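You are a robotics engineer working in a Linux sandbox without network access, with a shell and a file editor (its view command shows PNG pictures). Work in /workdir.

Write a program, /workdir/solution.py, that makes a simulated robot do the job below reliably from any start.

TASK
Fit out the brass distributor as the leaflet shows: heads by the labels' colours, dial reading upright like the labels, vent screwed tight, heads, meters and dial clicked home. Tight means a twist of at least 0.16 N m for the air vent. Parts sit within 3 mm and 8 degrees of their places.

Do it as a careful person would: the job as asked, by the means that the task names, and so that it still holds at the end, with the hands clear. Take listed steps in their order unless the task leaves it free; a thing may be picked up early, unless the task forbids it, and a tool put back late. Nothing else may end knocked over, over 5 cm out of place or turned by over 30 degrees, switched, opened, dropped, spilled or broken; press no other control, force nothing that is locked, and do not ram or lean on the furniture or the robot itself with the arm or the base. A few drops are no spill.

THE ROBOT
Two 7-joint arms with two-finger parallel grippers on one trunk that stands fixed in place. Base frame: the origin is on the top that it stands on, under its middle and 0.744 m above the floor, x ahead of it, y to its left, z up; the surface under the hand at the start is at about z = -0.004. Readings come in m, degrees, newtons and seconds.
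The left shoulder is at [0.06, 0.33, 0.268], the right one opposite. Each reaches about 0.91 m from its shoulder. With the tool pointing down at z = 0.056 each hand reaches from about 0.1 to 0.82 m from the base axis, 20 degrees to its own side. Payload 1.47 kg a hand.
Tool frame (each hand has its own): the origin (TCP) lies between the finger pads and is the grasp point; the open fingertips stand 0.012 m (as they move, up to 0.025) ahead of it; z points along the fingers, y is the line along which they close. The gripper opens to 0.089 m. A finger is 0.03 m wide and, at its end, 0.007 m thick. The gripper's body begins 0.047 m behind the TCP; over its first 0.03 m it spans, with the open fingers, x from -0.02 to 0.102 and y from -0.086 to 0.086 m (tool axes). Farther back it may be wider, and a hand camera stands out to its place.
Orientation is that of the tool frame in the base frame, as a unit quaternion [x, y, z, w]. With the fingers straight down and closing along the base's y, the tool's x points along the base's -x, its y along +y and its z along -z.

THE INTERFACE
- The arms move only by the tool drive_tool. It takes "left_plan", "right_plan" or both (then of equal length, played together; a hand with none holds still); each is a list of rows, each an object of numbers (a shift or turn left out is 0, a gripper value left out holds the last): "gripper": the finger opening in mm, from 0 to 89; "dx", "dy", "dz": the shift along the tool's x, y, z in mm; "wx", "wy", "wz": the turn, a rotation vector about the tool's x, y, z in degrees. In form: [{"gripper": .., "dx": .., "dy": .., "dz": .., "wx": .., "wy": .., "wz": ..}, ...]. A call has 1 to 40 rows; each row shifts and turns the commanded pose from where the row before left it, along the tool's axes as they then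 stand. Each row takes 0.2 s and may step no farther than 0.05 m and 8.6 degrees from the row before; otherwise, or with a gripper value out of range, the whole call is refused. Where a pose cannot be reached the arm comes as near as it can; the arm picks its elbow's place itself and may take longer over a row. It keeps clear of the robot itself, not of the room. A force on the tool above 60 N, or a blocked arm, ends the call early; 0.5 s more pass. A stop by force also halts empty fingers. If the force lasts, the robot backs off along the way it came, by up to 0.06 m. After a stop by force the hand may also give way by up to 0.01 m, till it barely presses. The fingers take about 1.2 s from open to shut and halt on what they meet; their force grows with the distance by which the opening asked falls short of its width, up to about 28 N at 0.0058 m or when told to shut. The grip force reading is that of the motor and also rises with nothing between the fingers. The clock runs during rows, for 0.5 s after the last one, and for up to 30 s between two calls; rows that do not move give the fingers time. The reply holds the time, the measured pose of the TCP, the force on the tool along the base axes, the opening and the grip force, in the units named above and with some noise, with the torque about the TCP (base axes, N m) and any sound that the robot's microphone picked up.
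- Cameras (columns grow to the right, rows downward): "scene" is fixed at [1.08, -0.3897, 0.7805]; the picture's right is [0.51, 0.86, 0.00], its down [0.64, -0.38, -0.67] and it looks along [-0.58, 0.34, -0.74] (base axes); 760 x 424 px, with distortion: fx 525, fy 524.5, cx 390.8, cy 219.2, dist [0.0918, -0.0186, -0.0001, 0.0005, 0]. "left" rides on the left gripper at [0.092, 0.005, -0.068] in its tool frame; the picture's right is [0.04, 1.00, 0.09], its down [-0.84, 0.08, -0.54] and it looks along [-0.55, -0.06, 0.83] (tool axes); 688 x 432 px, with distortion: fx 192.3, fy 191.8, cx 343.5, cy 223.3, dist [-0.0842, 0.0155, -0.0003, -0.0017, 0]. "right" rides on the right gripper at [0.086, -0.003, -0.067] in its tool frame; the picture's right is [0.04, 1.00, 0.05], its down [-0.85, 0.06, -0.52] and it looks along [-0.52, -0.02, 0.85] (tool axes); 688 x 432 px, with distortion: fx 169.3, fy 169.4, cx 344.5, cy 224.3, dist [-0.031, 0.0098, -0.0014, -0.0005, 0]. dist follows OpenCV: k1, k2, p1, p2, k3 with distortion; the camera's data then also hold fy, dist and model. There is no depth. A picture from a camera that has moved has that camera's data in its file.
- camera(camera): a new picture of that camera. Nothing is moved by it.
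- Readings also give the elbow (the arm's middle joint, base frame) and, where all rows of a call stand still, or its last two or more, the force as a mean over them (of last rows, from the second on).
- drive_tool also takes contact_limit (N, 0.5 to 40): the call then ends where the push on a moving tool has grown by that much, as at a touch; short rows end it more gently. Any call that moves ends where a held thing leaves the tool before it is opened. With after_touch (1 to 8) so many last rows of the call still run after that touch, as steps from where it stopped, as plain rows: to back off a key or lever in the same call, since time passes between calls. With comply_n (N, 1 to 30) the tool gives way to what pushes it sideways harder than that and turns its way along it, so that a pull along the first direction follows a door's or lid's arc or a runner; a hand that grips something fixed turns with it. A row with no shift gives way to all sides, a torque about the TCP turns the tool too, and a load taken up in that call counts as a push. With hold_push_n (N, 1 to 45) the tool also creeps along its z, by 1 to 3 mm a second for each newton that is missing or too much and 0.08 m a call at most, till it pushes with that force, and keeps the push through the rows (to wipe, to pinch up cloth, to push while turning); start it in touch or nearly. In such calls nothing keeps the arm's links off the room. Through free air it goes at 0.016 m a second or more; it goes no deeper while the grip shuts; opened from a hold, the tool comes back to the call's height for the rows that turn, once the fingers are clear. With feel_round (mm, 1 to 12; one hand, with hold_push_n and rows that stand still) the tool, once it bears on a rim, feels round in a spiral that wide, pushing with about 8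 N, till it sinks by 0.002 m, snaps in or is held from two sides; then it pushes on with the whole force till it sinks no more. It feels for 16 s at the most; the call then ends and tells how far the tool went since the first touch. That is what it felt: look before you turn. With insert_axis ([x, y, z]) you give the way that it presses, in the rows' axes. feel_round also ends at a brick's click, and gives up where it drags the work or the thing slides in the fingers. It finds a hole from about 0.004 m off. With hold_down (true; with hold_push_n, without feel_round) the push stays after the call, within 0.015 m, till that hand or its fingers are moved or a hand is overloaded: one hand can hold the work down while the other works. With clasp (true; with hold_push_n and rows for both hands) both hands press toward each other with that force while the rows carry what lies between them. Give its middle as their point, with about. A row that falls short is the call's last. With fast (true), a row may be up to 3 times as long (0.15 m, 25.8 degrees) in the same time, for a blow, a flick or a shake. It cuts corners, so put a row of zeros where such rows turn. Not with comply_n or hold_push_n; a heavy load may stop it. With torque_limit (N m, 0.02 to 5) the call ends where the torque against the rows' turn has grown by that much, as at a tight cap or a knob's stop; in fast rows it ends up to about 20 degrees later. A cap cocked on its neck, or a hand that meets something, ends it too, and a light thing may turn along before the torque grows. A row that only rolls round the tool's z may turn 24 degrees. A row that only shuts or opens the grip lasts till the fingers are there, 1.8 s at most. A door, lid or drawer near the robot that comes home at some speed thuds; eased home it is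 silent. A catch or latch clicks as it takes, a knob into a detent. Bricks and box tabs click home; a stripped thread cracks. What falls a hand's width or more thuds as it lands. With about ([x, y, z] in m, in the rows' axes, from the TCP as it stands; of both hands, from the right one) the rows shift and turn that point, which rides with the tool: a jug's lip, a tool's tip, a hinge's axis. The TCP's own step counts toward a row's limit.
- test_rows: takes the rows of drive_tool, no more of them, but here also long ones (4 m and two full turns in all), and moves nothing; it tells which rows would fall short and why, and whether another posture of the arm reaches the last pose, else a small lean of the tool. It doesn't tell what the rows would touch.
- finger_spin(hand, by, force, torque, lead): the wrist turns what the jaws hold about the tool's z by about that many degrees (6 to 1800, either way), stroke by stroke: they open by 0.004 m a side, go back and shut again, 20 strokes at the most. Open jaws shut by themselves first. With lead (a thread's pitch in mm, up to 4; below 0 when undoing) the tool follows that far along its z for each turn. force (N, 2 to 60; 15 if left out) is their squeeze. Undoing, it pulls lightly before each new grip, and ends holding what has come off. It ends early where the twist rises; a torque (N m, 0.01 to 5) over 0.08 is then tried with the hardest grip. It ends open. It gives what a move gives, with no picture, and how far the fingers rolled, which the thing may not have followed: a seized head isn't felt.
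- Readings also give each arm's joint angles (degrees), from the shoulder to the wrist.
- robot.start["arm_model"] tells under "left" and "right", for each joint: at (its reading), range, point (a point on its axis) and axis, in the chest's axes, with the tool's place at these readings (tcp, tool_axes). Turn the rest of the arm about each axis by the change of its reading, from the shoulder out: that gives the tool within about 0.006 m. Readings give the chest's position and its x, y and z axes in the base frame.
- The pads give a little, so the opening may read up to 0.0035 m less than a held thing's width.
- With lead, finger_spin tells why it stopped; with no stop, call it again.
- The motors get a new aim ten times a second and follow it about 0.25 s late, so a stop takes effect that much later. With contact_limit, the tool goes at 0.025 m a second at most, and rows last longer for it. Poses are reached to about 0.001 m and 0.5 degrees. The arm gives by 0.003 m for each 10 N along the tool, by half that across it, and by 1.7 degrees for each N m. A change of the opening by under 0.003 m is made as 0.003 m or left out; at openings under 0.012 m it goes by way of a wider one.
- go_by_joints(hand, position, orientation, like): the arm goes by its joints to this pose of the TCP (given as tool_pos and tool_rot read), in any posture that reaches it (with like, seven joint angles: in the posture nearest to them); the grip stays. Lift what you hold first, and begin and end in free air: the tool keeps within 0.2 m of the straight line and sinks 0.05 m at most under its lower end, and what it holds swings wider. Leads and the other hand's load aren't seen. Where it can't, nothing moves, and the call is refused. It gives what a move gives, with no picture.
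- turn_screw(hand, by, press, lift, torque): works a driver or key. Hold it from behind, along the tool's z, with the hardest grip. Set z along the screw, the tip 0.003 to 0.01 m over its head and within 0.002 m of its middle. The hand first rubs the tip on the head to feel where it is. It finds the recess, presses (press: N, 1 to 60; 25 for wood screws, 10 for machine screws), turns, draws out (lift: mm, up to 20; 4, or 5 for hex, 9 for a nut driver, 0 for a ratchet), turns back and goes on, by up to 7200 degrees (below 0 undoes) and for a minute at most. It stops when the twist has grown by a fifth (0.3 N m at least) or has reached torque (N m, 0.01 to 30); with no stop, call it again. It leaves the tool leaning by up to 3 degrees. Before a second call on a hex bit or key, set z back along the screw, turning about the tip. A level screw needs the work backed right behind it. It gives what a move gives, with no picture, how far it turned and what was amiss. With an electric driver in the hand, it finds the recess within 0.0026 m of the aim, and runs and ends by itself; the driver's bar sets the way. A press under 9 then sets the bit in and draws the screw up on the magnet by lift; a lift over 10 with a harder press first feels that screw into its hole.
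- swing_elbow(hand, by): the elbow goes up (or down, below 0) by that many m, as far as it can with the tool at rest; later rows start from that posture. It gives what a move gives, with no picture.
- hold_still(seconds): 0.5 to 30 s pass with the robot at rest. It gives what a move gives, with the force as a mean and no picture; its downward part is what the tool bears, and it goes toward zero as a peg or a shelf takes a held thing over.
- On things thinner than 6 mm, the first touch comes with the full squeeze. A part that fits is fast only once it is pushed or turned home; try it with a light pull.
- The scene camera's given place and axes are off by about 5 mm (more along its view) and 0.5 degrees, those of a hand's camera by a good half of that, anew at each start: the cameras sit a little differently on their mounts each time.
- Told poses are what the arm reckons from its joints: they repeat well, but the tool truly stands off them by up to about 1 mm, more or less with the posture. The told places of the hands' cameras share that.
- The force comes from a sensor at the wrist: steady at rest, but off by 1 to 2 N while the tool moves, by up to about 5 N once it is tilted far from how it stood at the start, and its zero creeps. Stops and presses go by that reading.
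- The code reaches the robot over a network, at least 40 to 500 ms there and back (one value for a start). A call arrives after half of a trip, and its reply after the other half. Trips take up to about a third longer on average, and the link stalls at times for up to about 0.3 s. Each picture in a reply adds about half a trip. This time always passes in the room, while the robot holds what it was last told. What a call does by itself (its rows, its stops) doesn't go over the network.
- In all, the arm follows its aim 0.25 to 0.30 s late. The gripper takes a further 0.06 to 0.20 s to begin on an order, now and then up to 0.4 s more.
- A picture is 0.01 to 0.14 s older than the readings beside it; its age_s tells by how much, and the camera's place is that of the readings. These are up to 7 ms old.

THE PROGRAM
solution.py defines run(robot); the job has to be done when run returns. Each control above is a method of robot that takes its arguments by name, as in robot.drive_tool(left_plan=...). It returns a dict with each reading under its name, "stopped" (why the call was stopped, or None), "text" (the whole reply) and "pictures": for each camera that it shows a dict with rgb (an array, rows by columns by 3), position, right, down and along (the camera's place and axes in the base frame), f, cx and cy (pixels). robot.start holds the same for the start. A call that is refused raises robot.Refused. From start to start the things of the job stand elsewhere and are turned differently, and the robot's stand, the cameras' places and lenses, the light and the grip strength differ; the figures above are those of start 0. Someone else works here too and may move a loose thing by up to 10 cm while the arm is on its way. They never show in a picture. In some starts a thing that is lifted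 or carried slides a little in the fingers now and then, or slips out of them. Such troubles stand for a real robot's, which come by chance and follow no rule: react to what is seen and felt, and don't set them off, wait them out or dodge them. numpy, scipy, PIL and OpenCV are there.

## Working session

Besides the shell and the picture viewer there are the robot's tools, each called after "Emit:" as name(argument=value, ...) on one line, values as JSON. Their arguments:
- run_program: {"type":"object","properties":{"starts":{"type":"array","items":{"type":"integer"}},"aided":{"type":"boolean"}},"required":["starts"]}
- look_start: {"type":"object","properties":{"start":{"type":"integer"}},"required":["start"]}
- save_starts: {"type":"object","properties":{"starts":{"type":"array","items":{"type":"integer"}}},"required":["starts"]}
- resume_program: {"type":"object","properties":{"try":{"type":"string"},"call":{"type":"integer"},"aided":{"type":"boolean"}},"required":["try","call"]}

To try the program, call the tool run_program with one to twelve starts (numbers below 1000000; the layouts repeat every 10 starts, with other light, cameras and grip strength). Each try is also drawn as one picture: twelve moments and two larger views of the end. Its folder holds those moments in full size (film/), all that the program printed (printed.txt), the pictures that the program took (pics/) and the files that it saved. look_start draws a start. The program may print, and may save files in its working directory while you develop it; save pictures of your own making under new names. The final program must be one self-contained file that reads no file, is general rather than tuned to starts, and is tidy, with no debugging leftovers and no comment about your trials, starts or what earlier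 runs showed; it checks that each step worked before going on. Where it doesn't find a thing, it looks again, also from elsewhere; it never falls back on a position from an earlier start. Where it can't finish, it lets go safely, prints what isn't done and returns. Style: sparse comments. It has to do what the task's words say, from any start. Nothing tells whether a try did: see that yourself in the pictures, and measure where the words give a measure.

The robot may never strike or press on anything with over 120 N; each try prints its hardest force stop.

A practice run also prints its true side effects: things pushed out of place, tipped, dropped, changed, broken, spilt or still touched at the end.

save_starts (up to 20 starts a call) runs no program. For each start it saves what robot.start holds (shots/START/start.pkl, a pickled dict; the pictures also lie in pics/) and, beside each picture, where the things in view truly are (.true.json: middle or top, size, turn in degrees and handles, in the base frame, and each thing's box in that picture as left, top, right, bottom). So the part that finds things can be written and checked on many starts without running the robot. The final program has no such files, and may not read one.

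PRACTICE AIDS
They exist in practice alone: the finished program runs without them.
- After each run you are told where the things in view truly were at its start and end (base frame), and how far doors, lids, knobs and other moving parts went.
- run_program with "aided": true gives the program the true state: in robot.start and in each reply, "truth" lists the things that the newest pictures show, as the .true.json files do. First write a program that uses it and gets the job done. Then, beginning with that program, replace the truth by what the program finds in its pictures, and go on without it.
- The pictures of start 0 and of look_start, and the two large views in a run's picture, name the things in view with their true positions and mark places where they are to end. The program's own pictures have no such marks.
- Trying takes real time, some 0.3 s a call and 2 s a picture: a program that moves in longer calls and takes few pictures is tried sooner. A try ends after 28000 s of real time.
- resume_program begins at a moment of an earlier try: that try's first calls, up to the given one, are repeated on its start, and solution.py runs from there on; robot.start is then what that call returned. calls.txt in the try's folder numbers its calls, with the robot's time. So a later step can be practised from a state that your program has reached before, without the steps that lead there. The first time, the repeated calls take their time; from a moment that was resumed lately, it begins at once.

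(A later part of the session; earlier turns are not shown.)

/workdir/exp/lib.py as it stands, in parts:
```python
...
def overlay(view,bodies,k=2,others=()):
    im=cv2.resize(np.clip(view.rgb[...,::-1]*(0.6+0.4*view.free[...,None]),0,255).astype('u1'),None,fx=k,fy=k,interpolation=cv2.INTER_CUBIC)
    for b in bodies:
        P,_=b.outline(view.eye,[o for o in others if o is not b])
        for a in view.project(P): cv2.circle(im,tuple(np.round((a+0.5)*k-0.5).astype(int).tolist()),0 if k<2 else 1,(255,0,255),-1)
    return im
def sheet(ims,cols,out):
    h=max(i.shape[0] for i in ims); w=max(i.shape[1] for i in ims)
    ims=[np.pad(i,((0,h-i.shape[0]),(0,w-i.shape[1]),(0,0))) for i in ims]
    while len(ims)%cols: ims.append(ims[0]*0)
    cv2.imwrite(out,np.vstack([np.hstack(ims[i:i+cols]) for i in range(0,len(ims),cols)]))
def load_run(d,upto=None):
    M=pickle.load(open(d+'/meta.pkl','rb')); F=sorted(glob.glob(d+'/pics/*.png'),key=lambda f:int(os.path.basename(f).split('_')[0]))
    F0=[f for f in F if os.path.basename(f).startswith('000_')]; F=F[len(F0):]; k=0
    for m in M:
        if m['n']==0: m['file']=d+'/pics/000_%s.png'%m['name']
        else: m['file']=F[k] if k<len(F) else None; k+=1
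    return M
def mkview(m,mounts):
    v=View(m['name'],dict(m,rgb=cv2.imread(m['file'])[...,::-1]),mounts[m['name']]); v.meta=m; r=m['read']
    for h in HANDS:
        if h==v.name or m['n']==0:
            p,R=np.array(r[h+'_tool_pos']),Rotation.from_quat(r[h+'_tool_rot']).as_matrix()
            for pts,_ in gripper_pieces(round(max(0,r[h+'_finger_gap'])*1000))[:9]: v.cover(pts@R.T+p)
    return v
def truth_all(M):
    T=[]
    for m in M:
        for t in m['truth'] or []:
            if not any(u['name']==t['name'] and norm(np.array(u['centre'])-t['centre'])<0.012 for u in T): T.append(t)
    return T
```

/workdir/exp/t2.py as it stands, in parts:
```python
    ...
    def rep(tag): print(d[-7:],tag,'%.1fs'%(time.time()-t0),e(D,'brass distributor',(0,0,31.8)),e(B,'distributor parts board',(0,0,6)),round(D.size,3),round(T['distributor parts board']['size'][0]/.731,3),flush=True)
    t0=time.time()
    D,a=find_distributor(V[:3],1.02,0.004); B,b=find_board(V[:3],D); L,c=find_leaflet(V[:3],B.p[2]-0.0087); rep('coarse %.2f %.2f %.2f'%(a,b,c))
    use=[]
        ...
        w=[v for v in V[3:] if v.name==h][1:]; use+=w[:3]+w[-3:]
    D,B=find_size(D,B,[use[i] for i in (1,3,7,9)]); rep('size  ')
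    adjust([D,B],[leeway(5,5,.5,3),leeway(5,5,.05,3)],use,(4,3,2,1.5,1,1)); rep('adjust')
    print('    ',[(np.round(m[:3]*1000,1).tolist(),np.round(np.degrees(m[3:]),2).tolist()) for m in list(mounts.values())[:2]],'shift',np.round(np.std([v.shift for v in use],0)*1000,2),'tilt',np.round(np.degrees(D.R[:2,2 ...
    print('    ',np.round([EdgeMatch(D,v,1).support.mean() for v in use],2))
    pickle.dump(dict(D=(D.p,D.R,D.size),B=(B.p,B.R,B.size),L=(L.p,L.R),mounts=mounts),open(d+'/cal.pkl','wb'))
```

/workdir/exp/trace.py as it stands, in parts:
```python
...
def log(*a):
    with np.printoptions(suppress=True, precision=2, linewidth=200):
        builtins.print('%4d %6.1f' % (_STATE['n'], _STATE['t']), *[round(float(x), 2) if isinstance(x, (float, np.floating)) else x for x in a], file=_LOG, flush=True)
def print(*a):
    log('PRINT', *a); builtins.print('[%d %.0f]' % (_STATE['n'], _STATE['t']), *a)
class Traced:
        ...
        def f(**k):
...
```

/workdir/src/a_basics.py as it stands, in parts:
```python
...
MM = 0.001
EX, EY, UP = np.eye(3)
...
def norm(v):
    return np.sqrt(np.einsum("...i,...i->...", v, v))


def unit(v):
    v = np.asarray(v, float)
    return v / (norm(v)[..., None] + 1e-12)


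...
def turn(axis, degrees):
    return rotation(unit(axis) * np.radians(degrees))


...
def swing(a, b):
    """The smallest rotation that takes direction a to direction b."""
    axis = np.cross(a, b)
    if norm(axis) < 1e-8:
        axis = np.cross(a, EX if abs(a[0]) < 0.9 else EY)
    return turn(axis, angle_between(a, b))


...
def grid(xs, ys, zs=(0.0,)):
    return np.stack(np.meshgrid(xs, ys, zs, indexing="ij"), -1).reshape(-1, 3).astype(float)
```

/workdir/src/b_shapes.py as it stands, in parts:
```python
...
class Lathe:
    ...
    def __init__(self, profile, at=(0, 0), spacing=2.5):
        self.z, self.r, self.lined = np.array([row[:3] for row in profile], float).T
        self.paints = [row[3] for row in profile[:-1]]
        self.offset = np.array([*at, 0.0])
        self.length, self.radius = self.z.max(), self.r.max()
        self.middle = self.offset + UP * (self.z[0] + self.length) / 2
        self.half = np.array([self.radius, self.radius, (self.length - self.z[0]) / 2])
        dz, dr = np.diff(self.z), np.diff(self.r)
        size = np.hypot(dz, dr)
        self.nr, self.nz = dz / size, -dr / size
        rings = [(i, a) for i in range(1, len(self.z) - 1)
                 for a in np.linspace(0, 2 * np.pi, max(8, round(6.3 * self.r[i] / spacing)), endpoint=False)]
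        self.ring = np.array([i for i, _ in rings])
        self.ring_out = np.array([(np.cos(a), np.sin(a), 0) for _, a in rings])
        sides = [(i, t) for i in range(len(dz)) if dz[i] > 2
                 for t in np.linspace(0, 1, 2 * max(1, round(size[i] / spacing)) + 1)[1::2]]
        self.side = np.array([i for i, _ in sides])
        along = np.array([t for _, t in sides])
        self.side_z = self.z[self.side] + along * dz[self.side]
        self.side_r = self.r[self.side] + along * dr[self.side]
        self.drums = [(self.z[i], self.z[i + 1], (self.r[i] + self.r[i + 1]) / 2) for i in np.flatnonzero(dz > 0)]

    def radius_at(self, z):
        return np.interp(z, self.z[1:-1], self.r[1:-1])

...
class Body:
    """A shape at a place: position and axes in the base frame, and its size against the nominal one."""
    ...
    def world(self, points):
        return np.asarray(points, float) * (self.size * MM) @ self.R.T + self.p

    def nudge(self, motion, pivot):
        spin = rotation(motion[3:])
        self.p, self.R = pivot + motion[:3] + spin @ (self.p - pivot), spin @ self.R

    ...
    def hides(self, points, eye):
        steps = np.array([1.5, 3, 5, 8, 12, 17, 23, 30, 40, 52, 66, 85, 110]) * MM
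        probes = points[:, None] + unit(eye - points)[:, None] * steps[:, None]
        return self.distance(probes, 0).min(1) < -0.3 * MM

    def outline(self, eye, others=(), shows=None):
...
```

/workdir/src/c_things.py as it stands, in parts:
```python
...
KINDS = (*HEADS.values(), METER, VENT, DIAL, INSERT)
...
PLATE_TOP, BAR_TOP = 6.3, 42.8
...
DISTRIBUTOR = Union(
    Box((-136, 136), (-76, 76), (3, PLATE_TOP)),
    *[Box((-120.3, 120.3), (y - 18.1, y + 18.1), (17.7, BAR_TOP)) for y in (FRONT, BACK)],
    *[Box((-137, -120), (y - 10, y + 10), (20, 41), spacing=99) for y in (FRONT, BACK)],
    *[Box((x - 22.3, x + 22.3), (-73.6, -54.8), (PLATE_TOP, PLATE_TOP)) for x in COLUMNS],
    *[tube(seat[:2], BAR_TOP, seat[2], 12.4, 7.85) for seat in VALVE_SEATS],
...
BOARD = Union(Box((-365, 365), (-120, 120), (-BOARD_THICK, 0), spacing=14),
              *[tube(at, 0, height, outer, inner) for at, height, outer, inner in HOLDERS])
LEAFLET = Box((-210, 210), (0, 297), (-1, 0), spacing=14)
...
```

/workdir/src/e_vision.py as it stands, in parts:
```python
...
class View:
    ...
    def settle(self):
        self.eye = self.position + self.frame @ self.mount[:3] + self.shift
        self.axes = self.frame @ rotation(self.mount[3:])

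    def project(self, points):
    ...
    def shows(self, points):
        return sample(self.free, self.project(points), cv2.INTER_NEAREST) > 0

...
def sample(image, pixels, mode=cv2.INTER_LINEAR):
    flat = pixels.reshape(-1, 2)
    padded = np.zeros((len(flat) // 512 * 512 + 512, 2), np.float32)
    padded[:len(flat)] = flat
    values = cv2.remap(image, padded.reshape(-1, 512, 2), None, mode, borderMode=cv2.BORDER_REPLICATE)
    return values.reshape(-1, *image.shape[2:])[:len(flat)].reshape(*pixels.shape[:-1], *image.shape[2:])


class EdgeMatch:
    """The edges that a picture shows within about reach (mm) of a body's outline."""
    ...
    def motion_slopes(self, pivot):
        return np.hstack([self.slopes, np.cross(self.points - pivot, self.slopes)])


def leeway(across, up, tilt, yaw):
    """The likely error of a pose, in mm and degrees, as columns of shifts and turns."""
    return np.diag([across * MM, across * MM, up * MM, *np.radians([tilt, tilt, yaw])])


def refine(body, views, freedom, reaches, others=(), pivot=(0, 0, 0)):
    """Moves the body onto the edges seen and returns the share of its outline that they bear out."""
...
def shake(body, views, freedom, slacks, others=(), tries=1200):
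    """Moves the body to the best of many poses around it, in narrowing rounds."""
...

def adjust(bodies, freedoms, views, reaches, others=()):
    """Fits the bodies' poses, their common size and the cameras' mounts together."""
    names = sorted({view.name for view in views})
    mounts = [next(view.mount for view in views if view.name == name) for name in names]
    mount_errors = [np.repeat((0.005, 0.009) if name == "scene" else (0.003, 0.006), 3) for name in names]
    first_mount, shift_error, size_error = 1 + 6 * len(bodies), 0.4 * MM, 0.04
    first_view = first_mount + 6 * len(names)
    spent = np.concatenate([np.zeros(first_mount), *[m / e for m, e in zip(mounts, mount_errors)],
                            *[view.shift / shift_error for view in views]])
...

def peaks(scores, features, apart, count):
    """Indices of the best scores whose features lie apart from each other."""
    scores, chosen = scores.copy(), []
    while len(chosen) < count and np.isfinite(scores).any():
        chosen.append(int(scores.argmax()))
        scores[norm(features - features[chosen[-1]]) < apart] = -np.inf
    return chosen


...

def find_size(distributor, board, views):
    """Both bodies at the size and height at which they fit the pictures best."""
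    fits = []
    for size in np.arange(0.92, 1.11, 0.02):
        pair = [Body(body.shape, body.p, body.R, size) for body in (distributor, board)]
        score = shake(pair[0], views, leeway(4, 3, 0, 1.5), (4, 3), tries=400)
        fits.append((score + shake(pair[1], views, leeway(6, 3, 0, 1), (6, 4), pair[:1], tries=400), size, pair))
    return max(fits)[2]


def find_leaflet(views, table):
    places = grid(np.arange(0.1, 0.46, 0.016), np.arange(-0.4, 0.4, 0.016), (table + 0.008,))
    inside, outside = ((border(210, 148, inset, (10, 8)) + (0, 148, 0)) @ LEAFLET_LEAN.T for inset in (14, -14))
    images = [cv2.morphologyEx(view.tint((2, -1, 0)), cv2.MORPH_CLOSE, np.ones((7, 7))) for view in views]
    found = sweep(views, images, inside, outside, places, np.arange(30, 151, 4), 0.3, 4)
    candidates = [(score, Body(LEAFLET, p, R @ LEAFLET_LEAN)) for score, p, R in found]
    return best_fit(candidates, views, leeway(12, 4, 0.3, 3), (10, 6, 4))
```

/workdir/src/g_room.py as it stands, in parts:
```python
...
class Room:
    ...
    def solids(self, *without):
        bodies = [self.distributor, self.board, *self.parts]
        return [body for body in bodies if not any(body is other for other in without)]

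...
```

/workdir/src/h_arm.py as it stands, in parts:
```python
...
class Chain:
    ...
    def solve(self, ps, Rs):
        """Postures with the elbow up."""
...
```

```bash
cd /workdir && python3 - <<'E'
s=open('src/e_vision.py').read()
a=s.index("def adjust("); b=s.index("def peaks(")
s=s[:a]+'''def adjust(bodies, freedoms, views, rounds):
    """Fits the bodies' poses, their common size and the cameras' mounts together.

    Each round gives the reach for edges and how far a single picture may stand off its told place, in mm.
    """
    names = sorted({view.name for view in views})
    mounts = [next(view.mount for view in views if view.name == name) for name in names]
    mount_error, size_error = np.array([0.002, 0.002, 0.004, 0.005, 0.005, 0.005]), 0.05
    first_mount = 1 + 6 * len(bodies)
    first_view = first_mount + 6 * len(names)
    for reach, stray in rounds:
        g = -np.concatenate([np.zeros(first_mount), *[mount / mount_error for mount in mounts],
                             *[view.shift / (stray * MM) for view in views]])
        H = np.eye(len(g))
        for (i, view), (k, body) in itertools.product(enumerate(views), enumerate(bodies)):
            match = EdgeMatch(body, view, reach, [other for other in bodies if other is not body])
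            J = np.zeros((len(match.points), len(g)))
            J[:, 0] = np.sum(match.slopes * (match.points - body.p), 1) * size_error
            J[:, 1 + 6 * k:][:, :6] = match.motion_slopes(body.p) @ freedoms[k]
            J[:, first_mount + 6 * names.index(view.name):][:, :6] = (
                -match.motion_slopes(view.eye) @ np.kron(np.eye(2), view.axes) * mount_error)
            J[:, first_view + 3 * i:][:, :3] = -match.slopes * stray * MM
            H, g = H + J.T @ (J * match.weights[:, None]), g + J.T @ (match.weights * match.offsets)
        step = np.linalg.solve(H, g)
        for k, body in enumerate(bodies):
            body.size *= 1 + step[0] * size_error
            body.nudge(freedoms[k] @ step[1 + 6 * k:][:6], body.p)
        for k, mount in enumerate(mounts):
            mount += step[first_mount + 6 * k:][:6] * mount_error
        for i, view in enumerate(views):
            view.shift = view.shift + step[first_view + 3 * i:][:3] * stray * MM
            view.settle()


'''+s[b:]
a=s.index("def find_size("); b=s.index("def find_leaflet(")
s=s[:a]+s[b:]+'''

def calibrate(distributor, board, close, wide):
    """Fits distributor, board and hand cameras to close pictures of the one and wide pictures of the other."""
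    for view in close:
        twin = copy.copy(distributor)
        shake(twin, [view], leeway(7, 9, 0.4, 0.8), (5, 4, 2, 1), tries=2500)
        view.shift = view.shift + distributor.world((0, 0, BAR_TOP)) - twin.world((0, 0, BAR_TOP))
        view.settle()
    adjust([distributor], [leeway(9, 9, 1, 2)], close, [(2, 5), (2, 5), (1.5, 5), (1.5, 2), (1.5, 1), (1, 0.4)])
    board.size, board.p[2] = distributor.size, distributor.p[2]
    shake(board, wide, leeway(6, 1, 0, 0.8), (7, 4, 2), [distributor])
    adjust([distributor, board], [leeway(5, 5, 1, 2), leeway(5, 5, 0, 2)], close + wide,
           [(2.5, 0.4), (1.5, 0.4), (1, 0.4), (1, 0.4)])
    return min(EdgeMatch(distributor, view, 1).support.mean() for view in close)
'''
open('src/e_vision.py','w').write(s)
s=open('exp/t2.py').read()
a=s.index("    D,B=find_size"); b=s.index("    print('    ',[(np")
s=s[:a]+"    calibrate(D,B,use[3:6]+use[9:],use[:3]+use[6:9]); rep('adjust')\n"+s[b:]
s=s.replace("; rep('coarse %.2f %.2f %.2f'%(a,b,c))","")
s+='''    if d.endswith('_start1'): sheet([overlay(v,[D,B],2,[D])[:620,150:1250] for v in use[3:6]+use[9:]],2,'v/a.png')
'''
open('exp/t2.py','w').write(s)
E
cat > par.sh <<'E'
#!/bin/bash
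export OMP_NUM_THREADS=1 OPENBLAS_NUM_THREADS=1; S=$1; shift; R=("$@"); H=$(( (${#R[@]}+1)/2 ))
python3 -W ignore $S ${R[@]:$H} > /tmp/o1 2>&1 & python3 -W ignore $S ${R[@]:0:$H}; wait; cat /tmp/o1
E
chmod +x par.sh; ./par.sh exp/t2.py runs/00[67]_*
```

```text
_start4 adjust 3.9s ([0.2, 0.3, 1.2], -0.1) ([0.4, 0.4, 0.2], -0.1) 1.061 1.062
     [([1.4, 1.7, 5.8], [-0.02, 0.04, 0.03]), ([0.2, 1.0, 0.1], [-0.0, 0.14, -0.17])] shift [0.15 0.09 0.22] tilt [-0.19 -0.02]
     [0.8  0.81 0.79 0.74 0.72 0.74  nan  nan 0.77 0.79 0.79 0.77]
_start7 adjust 3.5s ([-0.4, 0.5, 0.2], -0.2) ([0.1, 1.4, 0.0], -0.4) 1.059 1.062
     [([2.2, 0.7, 7.6], [0.22, 0.27, 0.1]), ([-1.1, 0.0, -4.8], [-0.22, 0.04, 0.11])] shift [0.3  0.23 0.3 ] tilt [-0.8  -0.33]
     [ nan 0.58 0.22 0.74 0.76 0.78 0.81 0.87 0.59 0.76 0.77 0.77]
_start1 adjust 3.5s ([0.3, 0.7, 1.6], -0.3) ([0.6, 0.0, 2.1], -0.3) 1.055 1.057
     [([-0.3, 2.6, 3.1], [-0.34, 0.27, -0.03]), ([-1.6, -3.6, 3.0], [0.06, 0.07, 0.18])] shift [0.21 0.2  0.34] tilt [-0.1 -0.1]
     [0.82 0.81 0.8  0.82 0.79 0.81 0.66 0.74 0.77 0.76 0.77 0.71]
start21 adjust 4.1s ([0.6, 0.7, -0.0], -0.3) ([0.9, 0.4, -0.3], -0.4) 1.059 1.057
     [([-3.5, -0.4, 3.0], [0.05, 0.1, 0.13]), ([-0.3, -2.4, -5.6], [0.05, -0.06, 0.29])] shift [0.22 0.22 0.23] tilt [-0.05  0.02]
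     [0.84 0.81 0.82 0.82 0.8  0.82 0.81  nan 0.74 0.8  0.8  0.78]
start22 adjust 3.4s ([0.3, 1.1, -0.0], 0.4) ([0.2, 1.9, 0.4], 0.1) 1.011 1.012
     [([0.3, -1.4, 4.0], [0.3, 0.04, 0.32]), ([-1.9, -2.7, -1.6], [0.03, -0.03, -0.04])] shift [0.13 0.2  0.2 ] tilt [-0.84 -0.04]
     [0.76 0.73 0.79 0.68 0.67 0.8  0.72 0.84 0.7  0.77 0.74 0.76]
start23 adjust 3.5s ([0.1, -0.8, 1.2], -0.1) ([0.2, -0.3, 1.5], -0.5) 1.049 1.051
     [([-1.6, -0.2, 2.3], [0.1, 0.15, -0.13]), ([1.0, -4.2, -1.6], [-0.04, -0.13, -0.1])] shift [0.25 0.3  0.33] tilt [-0.11 -0.03]
     [0.83 0.76  nan 0.8  0.72 0.74 0.68  nan 0.72 0.75 0.74 0.7 ]
start25 adjust 3.9s ([-0.3, 0.8, 1.6], 0.5) ([-0.0, 0.4, 1.5], -0.1) 1.014 1.016
     [([3.7, 1.3, 4.0], [-0.25, -0.03, 0.32]), ([-0.7, -3.8, 5.7], [-0.09, -0.02, 0.02])] shift [0.26 0.28 0.25] tilt [-0.03 -0.03]
     [0.8   nan 0.74 0.75 0.76 0.81 0.71 0.67 0.82 0.74 0.74 0.73]
start26 adjust 3.6s ([-0.6, -0.1, 0.3], 0.4) ([-0.0, 0.7, 0.3], -0.3) 1.011 1.012
     [([2.8, 2.1, 7.2], [0.47, 0.22, 0.13]), ([1.1, -2.5, 4.2], [-0.48, 0.01, -0.28])] shift [0.11 0.13 0.24] tilt [-0.9  -0.02]
     [0.82 0.82  nan 0.78 0.76 0.84 0.67  nan 0.75 0.76 0.8  0.76]
start27 adjust 3.5s ([0.4, -0.2, 0.1], -0.2) ([1.0, 0.4, -0.1], -0.4) 1.061 1.062
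     [([1.0, 1.3, 3.8], [-0.12, -0.12, 0.15]), ([-0.5, -2.1, 2.0], [-0.2, 0.22, -0.27])] shift [0.2  0.15 0.25] tilt [-0.85 -0.19]
     [0.81  nan 0.81 0.76 0.78 0.82 0.68  nan 0.73 0.74 0.74 0.74]
start28 adjust 4.3s ([-0.4, -0.5, -1.1], 0.0) ([-0.7, -0.3, -1.1], 0.1) 1.006 1.007
     [([0.6, 2.3, 2.5], [-0.03, -0.08, -0.3]), ([1.1, -3.5, 2.2], [0.06, 0.14, -0.37])] shift [0.33 0.15 0.28] tilt [ 0.06 -0.05]
     [0.81  nan 0.83 0.78 0.78 0.82 0.72  nan 0.75 0.76 0.75 0.74]
start29 adjust 3.3s ([0.1, 0.1, 0.2], -0.3) ([0.6, 0.4, 0.4], 0.6) 1.038 1.038
     [([-0.3, 2.5, 6.9], [0.01, -0.13, -0.24]), ([-2.2, -2.9, 2.7], [-0.44, 0.26, -0.35])] shift [0.57 0.13 0.2 ] tilt [-0.11 -0.06]
     [0.8  0.96 0.8  0.78 0.79 0.84 0.75 0.63 0.79 0.76 0.8  0.8 ]
_start8 adjust 3.6s ([-0.2, -0.1, -0.5], -0.1) ([-0.2, 1.4, -0.7], 0.1) 1.007 1.007
     [([-0.2, 1.3, -4.9], [-0.28, 0.17, -0.09]), ([-4.0, -4.2, 3.5], [0.09, -0.07, 0.19])] shift [0.28 0.47 0.2 ] tilt [ 0.04 -0.14]
     [0.79  nan 0.7  0.82 0.74 0.74 0.77 0.93 0.77 0.77 0.77 0.77]
```

View /workdir/v/a.png

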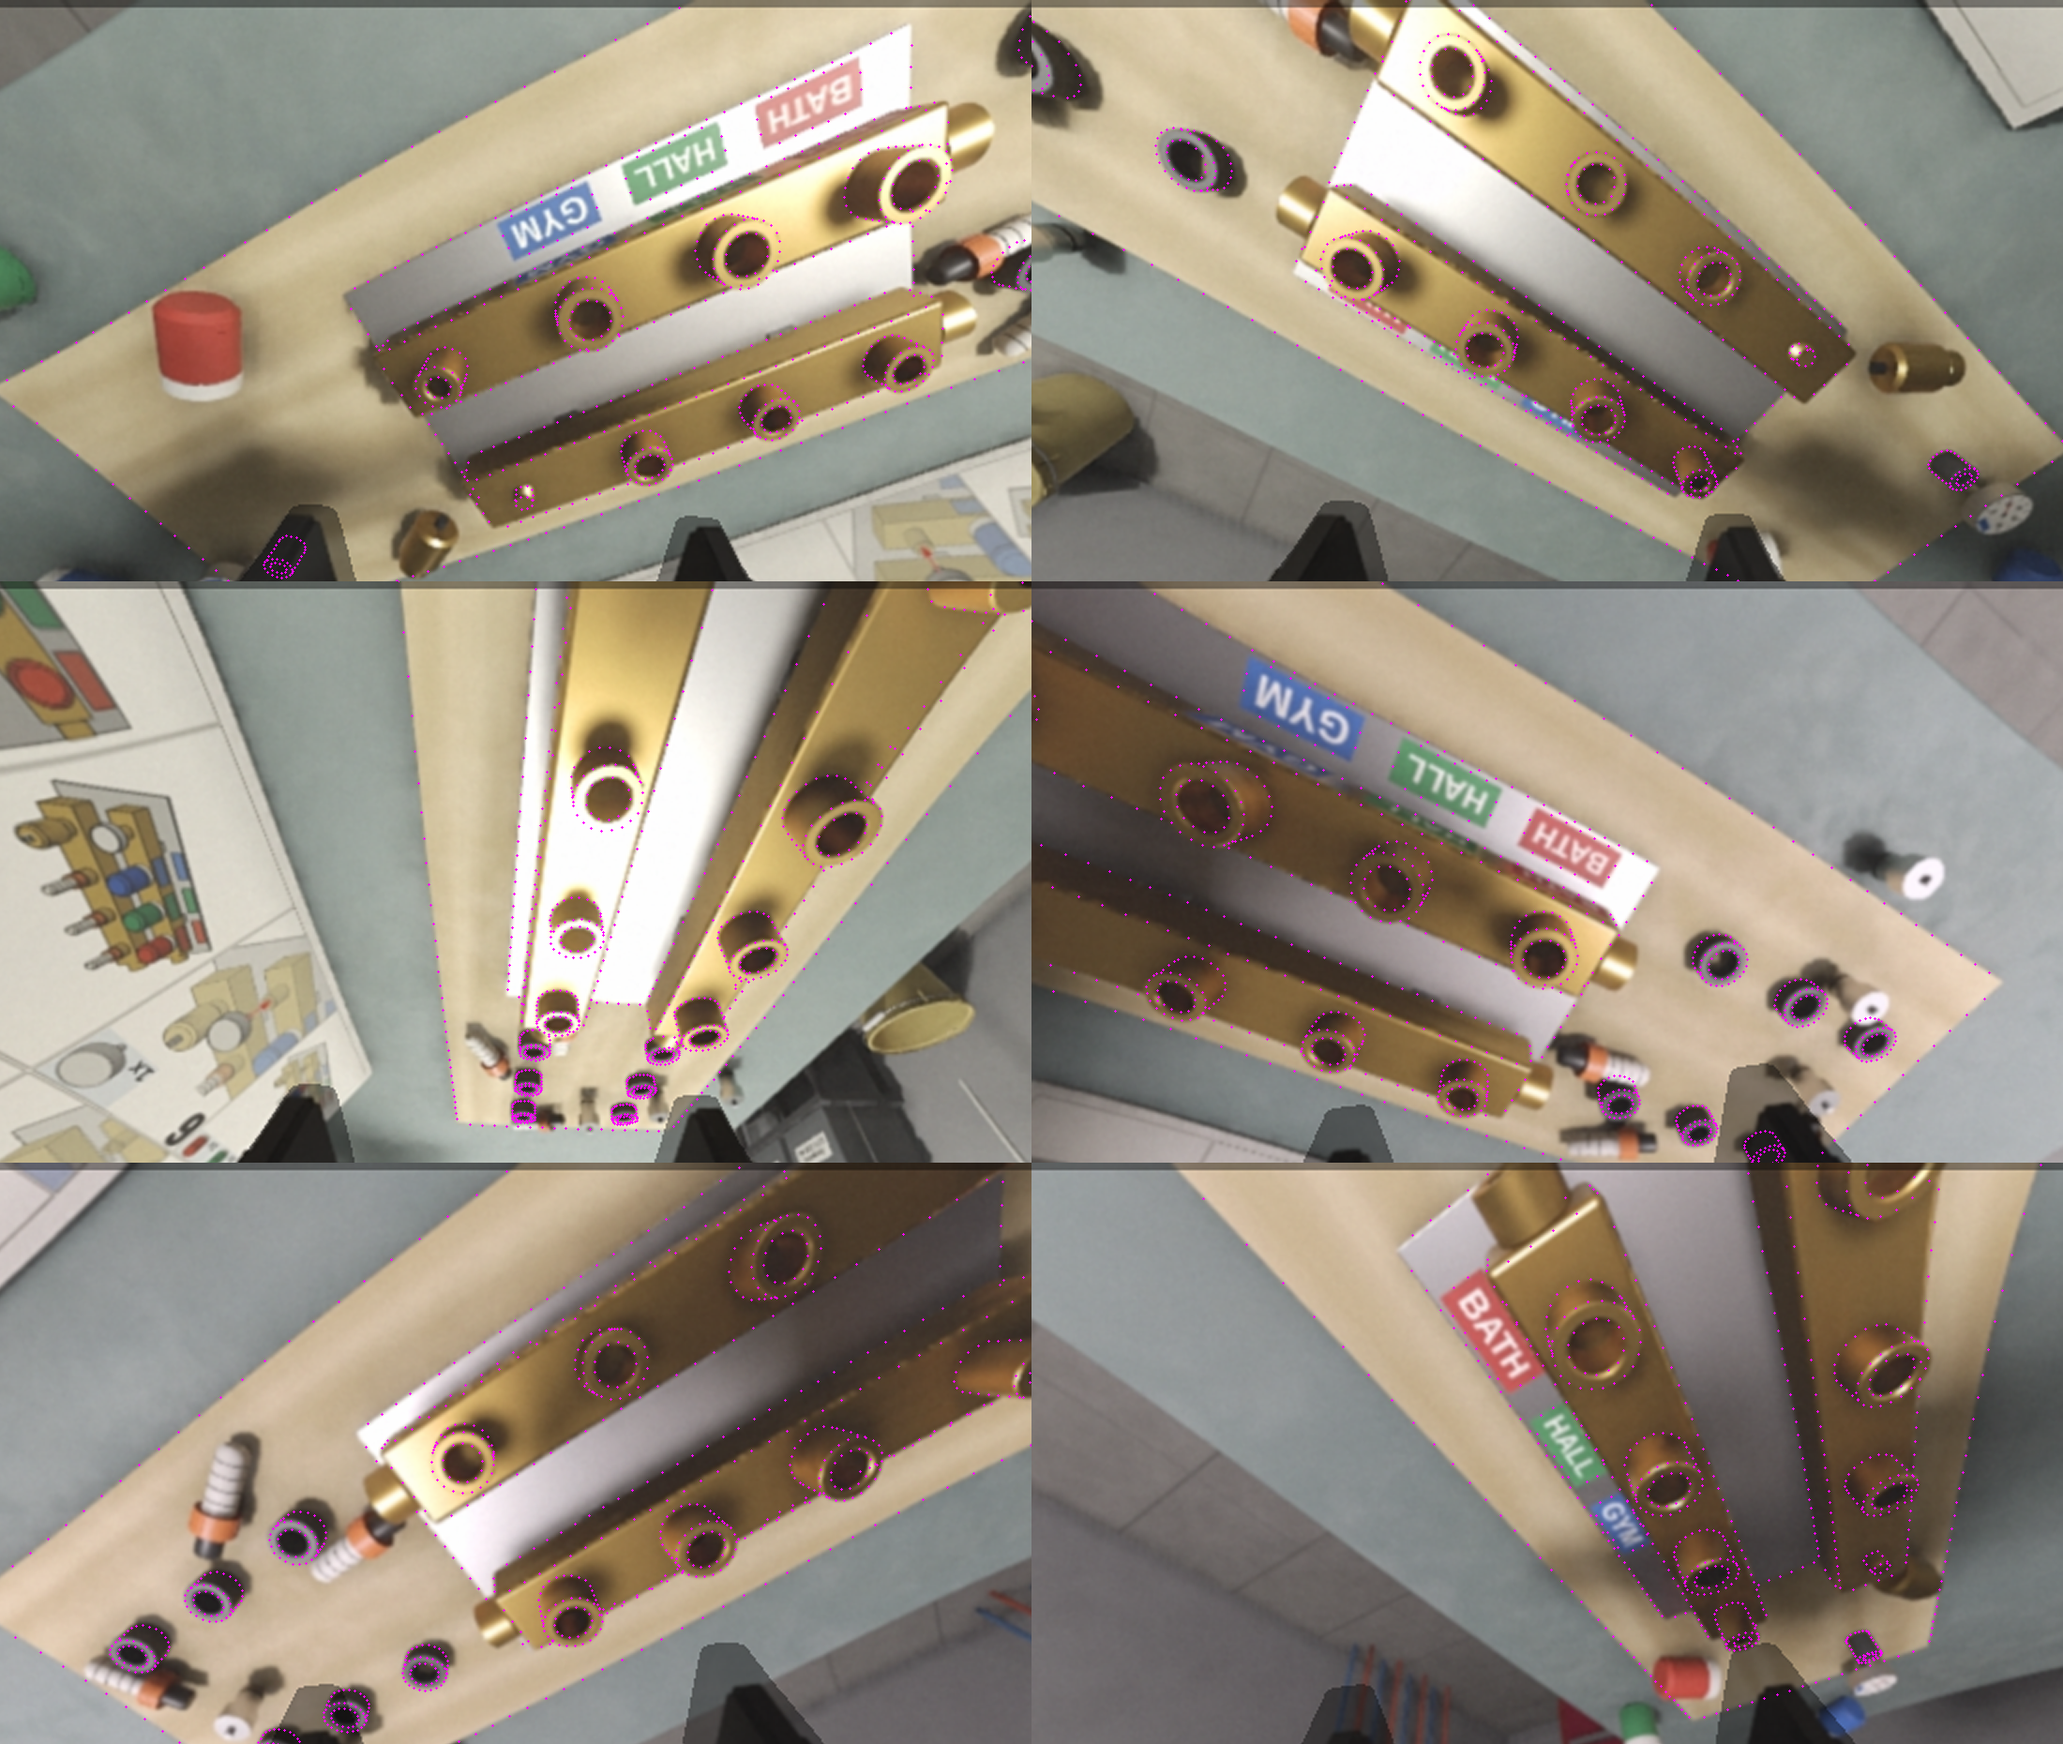

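```bash
cd /workdir && python3 - <<'E'
s=open('src/b_shapes.py').read()
s=s.replace('''        self.paints = [row[3] for row in profile[:-1]]
''','')
s=s.replace('''
    def radius_at(''','''        self.dabs = [(row[3], self.z[i] + t * dz[i], self.r[i] + t * dr[i], self.nr[i], self.nz[i])
                     for i, row in enumerate(profile[:-1]) if row[3]
                     for t in np.linspace(0, 1, 2 * max(1, round(size[i] / 6)) + 1)[1::2]]

    def radius_at(''')
open('src/b_shapes.py','w').write(s)
E
cat > src/f_parts.py <<'E'
# ---------------------------------------------------------------- the loose parts

class Part(Body):
    def __init__(self, kind, p, axis, size):
        super().__init__(kind.shape, p, swing(UP, axis), size)
        self.kind, self.score, self.views, self.fitted = kind, 0.0, [], False

    axis = property(lambda self: self.R[:, 2])
    middle = property(lambda self: self.world(self.shape.middle))

    def painted(self, eye, others=()):
        """Points of the surface that face the eye, and their paints."""
        paints, *columns = (np.repeat(column, 12) for column in zip(*self.shape.dabs))
        z, r, nr, nz = (column[:, None] for column in columns)
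        angles = np.arange(len(z)) * (np.pi / 6 + 0.02)
        out = np.column_stack([np.cos(angles), np.sin(angles), 0 * angles])
        points, normals = self.world(out * r + UP * z), (out * nr + UP * nz) @ self.R.T
        keep = np.flatnonzero(np.sum(normals * unit(eye - points), 1) > 0.45)
        for body in (self, *others):
            keep = keep[~body.hides(points[keep], eye)]
        return points[keep], paints[keep]
E
cat >> exp/lib.py <<'E'
KN={k.name:k for k in KINDS}
def load_cal(d):
    c=pickle.load(open(d+'/cal.pkl','rb')); M=load_run(d); V=[mkview(m,c['mounts']) for m in M]
    room=Room(); room.distributor=Body(DISTRIBUTOR,*c['D']); room.board=Body(BOARD,*c['B']); room.leaflet=Body(LEAFLET,*c['L'])
    return room,V,truth_all(M)
def true_parts(t,size):
    k=KN[t['name']]; out=[]
    for dy in (0,90,180,270) if 5<t['tilt']<175 else (0,):
        a=turn(UP,t['yaw']+dy)@turn(EY,t['tilt'])@UP
        out.append(Part(k,np.array(t['centre'])-a*k.shape.length/2*size*MM,a,size))
    return out
def crop(view,parts,others=(),n=64,k=3,txt=''):
    c=view.project(parts[0].middle[None])[0]; M=np.array([[1/k,0,c[0]-n/2],[0,1/k,c[1]-n/2]])
    im=cv2.warpAffine(np.clip(view.rgb[...,::-1],0,255).astype('u1'),M,(n*k,n*k),flags=cv2.INTER_CUBIC|cv2.WARP_INVERSE_MAP)
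    for b in parts:
        for a in view.project(b.outline(view.eye,others)[0]): cv2.circle(im,tuple(np.round((a-c+n/2)*k).astype(int).tolist()),0,(255,0,255),-1)
    cv2.putText(im,txt,(2,12),0,0.42,(0,255,255),1)
    return im
E
cat > exp/t3.py <<'E'
exec(open('/workdir/exp/lib.py').read())
S={}; ims={}; FITS={}
for d in sys.argv[1:]:
    room,V,T=load_cal(d); B=room.board; V=[v for v in V[3:] if v.name!='scene']; refs=[]
    for v in V:
        P=B.world(grid(np.linspace(-345,345,24),np.linspace(-100,100,8))); P=P[v.shows(P)&~room.distributor.hides(P,v.eye)]
        c=sample(v.rgb,v.project(P)); v.ref=np.median(c[c.sum(1)>=np.median(c.sum(1))],0) if len(c)>20 else None
        if v.ref is not None: S.setdefault('wood',[]).append((c/v.ref)[::5])
        P=B.world(grid(np.linspace(-345,345,10),(-140,140),(-8,))); P=P[v.shows(P)]
        if v.ref is not None: S.setdefault('table',[]).append(sample(v.rgb,v.project(P))/v.ref)
    if d[-1] in '13': print(d[-7:],[np.round(v.ref).astype(int).tolist() for v in V[1::2] if v.ref is not None])
    for t in T:
        if t['name'] not in KN: continue
        cs=true_parts(t,B.size); c=np.array([t['centre']])
        vs=sorted([v for v in V if v.shows(c)[0] and v.ref is not None],key=lambda v:norm(v.eye-c[0]))[:5]
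        sc=[refine(p,vs,leeway(1,1,2,2),(2,1.5,1,1),room.solids(),p.shape.middle) for p in cs]; p=cs[np.argmax(sc)]
        FITS.setdefault(d,[]).append((t['name'],p.p,p.axis))
        ims.setdefault(t['name'].split()[-1],[]).append(crop(vs[0],[p],txt='%d %d %.2f'%(t['tilt'],np.argmax(sc),max(sc))))
        for v in vs:
            P,pa=p.painted(v.eye,room.solids()); ok=v.shows(P); c=sample(v.rgb,v.project(P))/v.ref
            for n in set(pa): S.setdefault(n+(' '+t['name'].split()[-1] if n in('white','black') else ''),[]).append(c[(pa==n)&ok])
pickle.dump(({k:np.vstack(v) for k,v in S.items()},FITS),open('exp/paint.pkl','wb'))
for k in sorted(S):
    c=np.vstack(S[k])*(0.86,0.75,0.58); l=np.log(c+0.04); f=np.c_[l[:,0]-l[:,1],l[:,1]-l[:,2],l.mean(1)]
    print('%-14s'%k,len(c),*[np.round(np.percentile(f[:,i],(10,50,90)),2) for i in range(3)])
sheet(sum([v[::max(1,len(v)//10)][:10] for v in ims.values()],[]),10,'v/a.png')
E
export OMP_NUM_THREADS=1 OPENBLAS_NUM_THREADS=1; python3 -W ignore exp/t3.py runs/00[67]_*
```

```text
_start1 [[205, 190, 162], [179, 165, 130], [183, 168, 133], [185, 172, 140], [202, 188, 156], [200, 180, 155], [218, 196, 167], [226, 204, 179], [216, 194, 166], [209, 187, 163], [174, 154, 127]]
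start21 [[192, 174, 142], [177, 157, 119], [186, 165, 126], [194, 176, 138], [192, 174, 138], [221, 211, 167], [204, 193, 155], [200, 189, 153], [207, 194, 153], [196, 186, 149], [178, 167, 127]]
start23 [[190, 190, 167], [186, 188, 162], [163, 165, 142], [173, 175, 152], [178, 179, 153], [198, 175, 149], [229, 204, 178], [215, 189, 162], [211, 185, 161], [203, 179, 154], [194, 171, 141]]
black insert   420 [0.03 0.15 0.2 ] [0.12 0.28 0.35] [-1.46 -1.07 -0.7 ]
black meter    1673 [0.07 0.13 0.23] [0.12 0.22 0.28] [-1.49 -0.9  -0.31]
black vent     293 [0.06 0.11 0.19] [0.08 0.18 0.26] [-1.53 -1.22 -0.78]
blue           1921 [-0.35 -0.23 -0.1 ] [-0.36 -0.27 -0.16] [-1.19 -0.78 -0.53]
brass          1838 [0.19 0.25 0.32] [0.41 0.55 0.69] [-1.22 -0.9  -0.51]
green          1877 [-0.48 -0.35 -0.12] [0.31 0.43 0.51] [-1.28 -0.79 -0.51]
orange         1935 [0.06 0.15 0.45] [0.11 0.23 0.41] [-1.31 -0.57 -0.1 ]
red            1394 [0.46 0.73 0.85] [0.04 0.15 0.25] [-1.23 -0.76 -0.48]
steel          1762 [0.03 0.06 0.08] [0.08 0.13 0.16] [-0.98 -0.36 -0.02]
table          2454 [-0.04 -0.    0.2 ] [0.1  0.14 0.36] [-1.01 -0.58 -0.34]
white dial     1615 [0.04 0.07 0.1 ] [0.07 0.11 0.15] [-0.57 -0.08  0.04]
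white head     1404 [0.04 0.07 0.13] [0.08 0.13 0.19] [-0.76 -0.13  0.04]
white meter    3779 [0.06 0.12 0.38] [0.11 0.19 0.36] [-1.12 -0.42 -0.08]
wood           3541 [0.11 0.13 0.17] [0.2  0.25 0.3 ] [-1.1  -0.35 -0.22]
```

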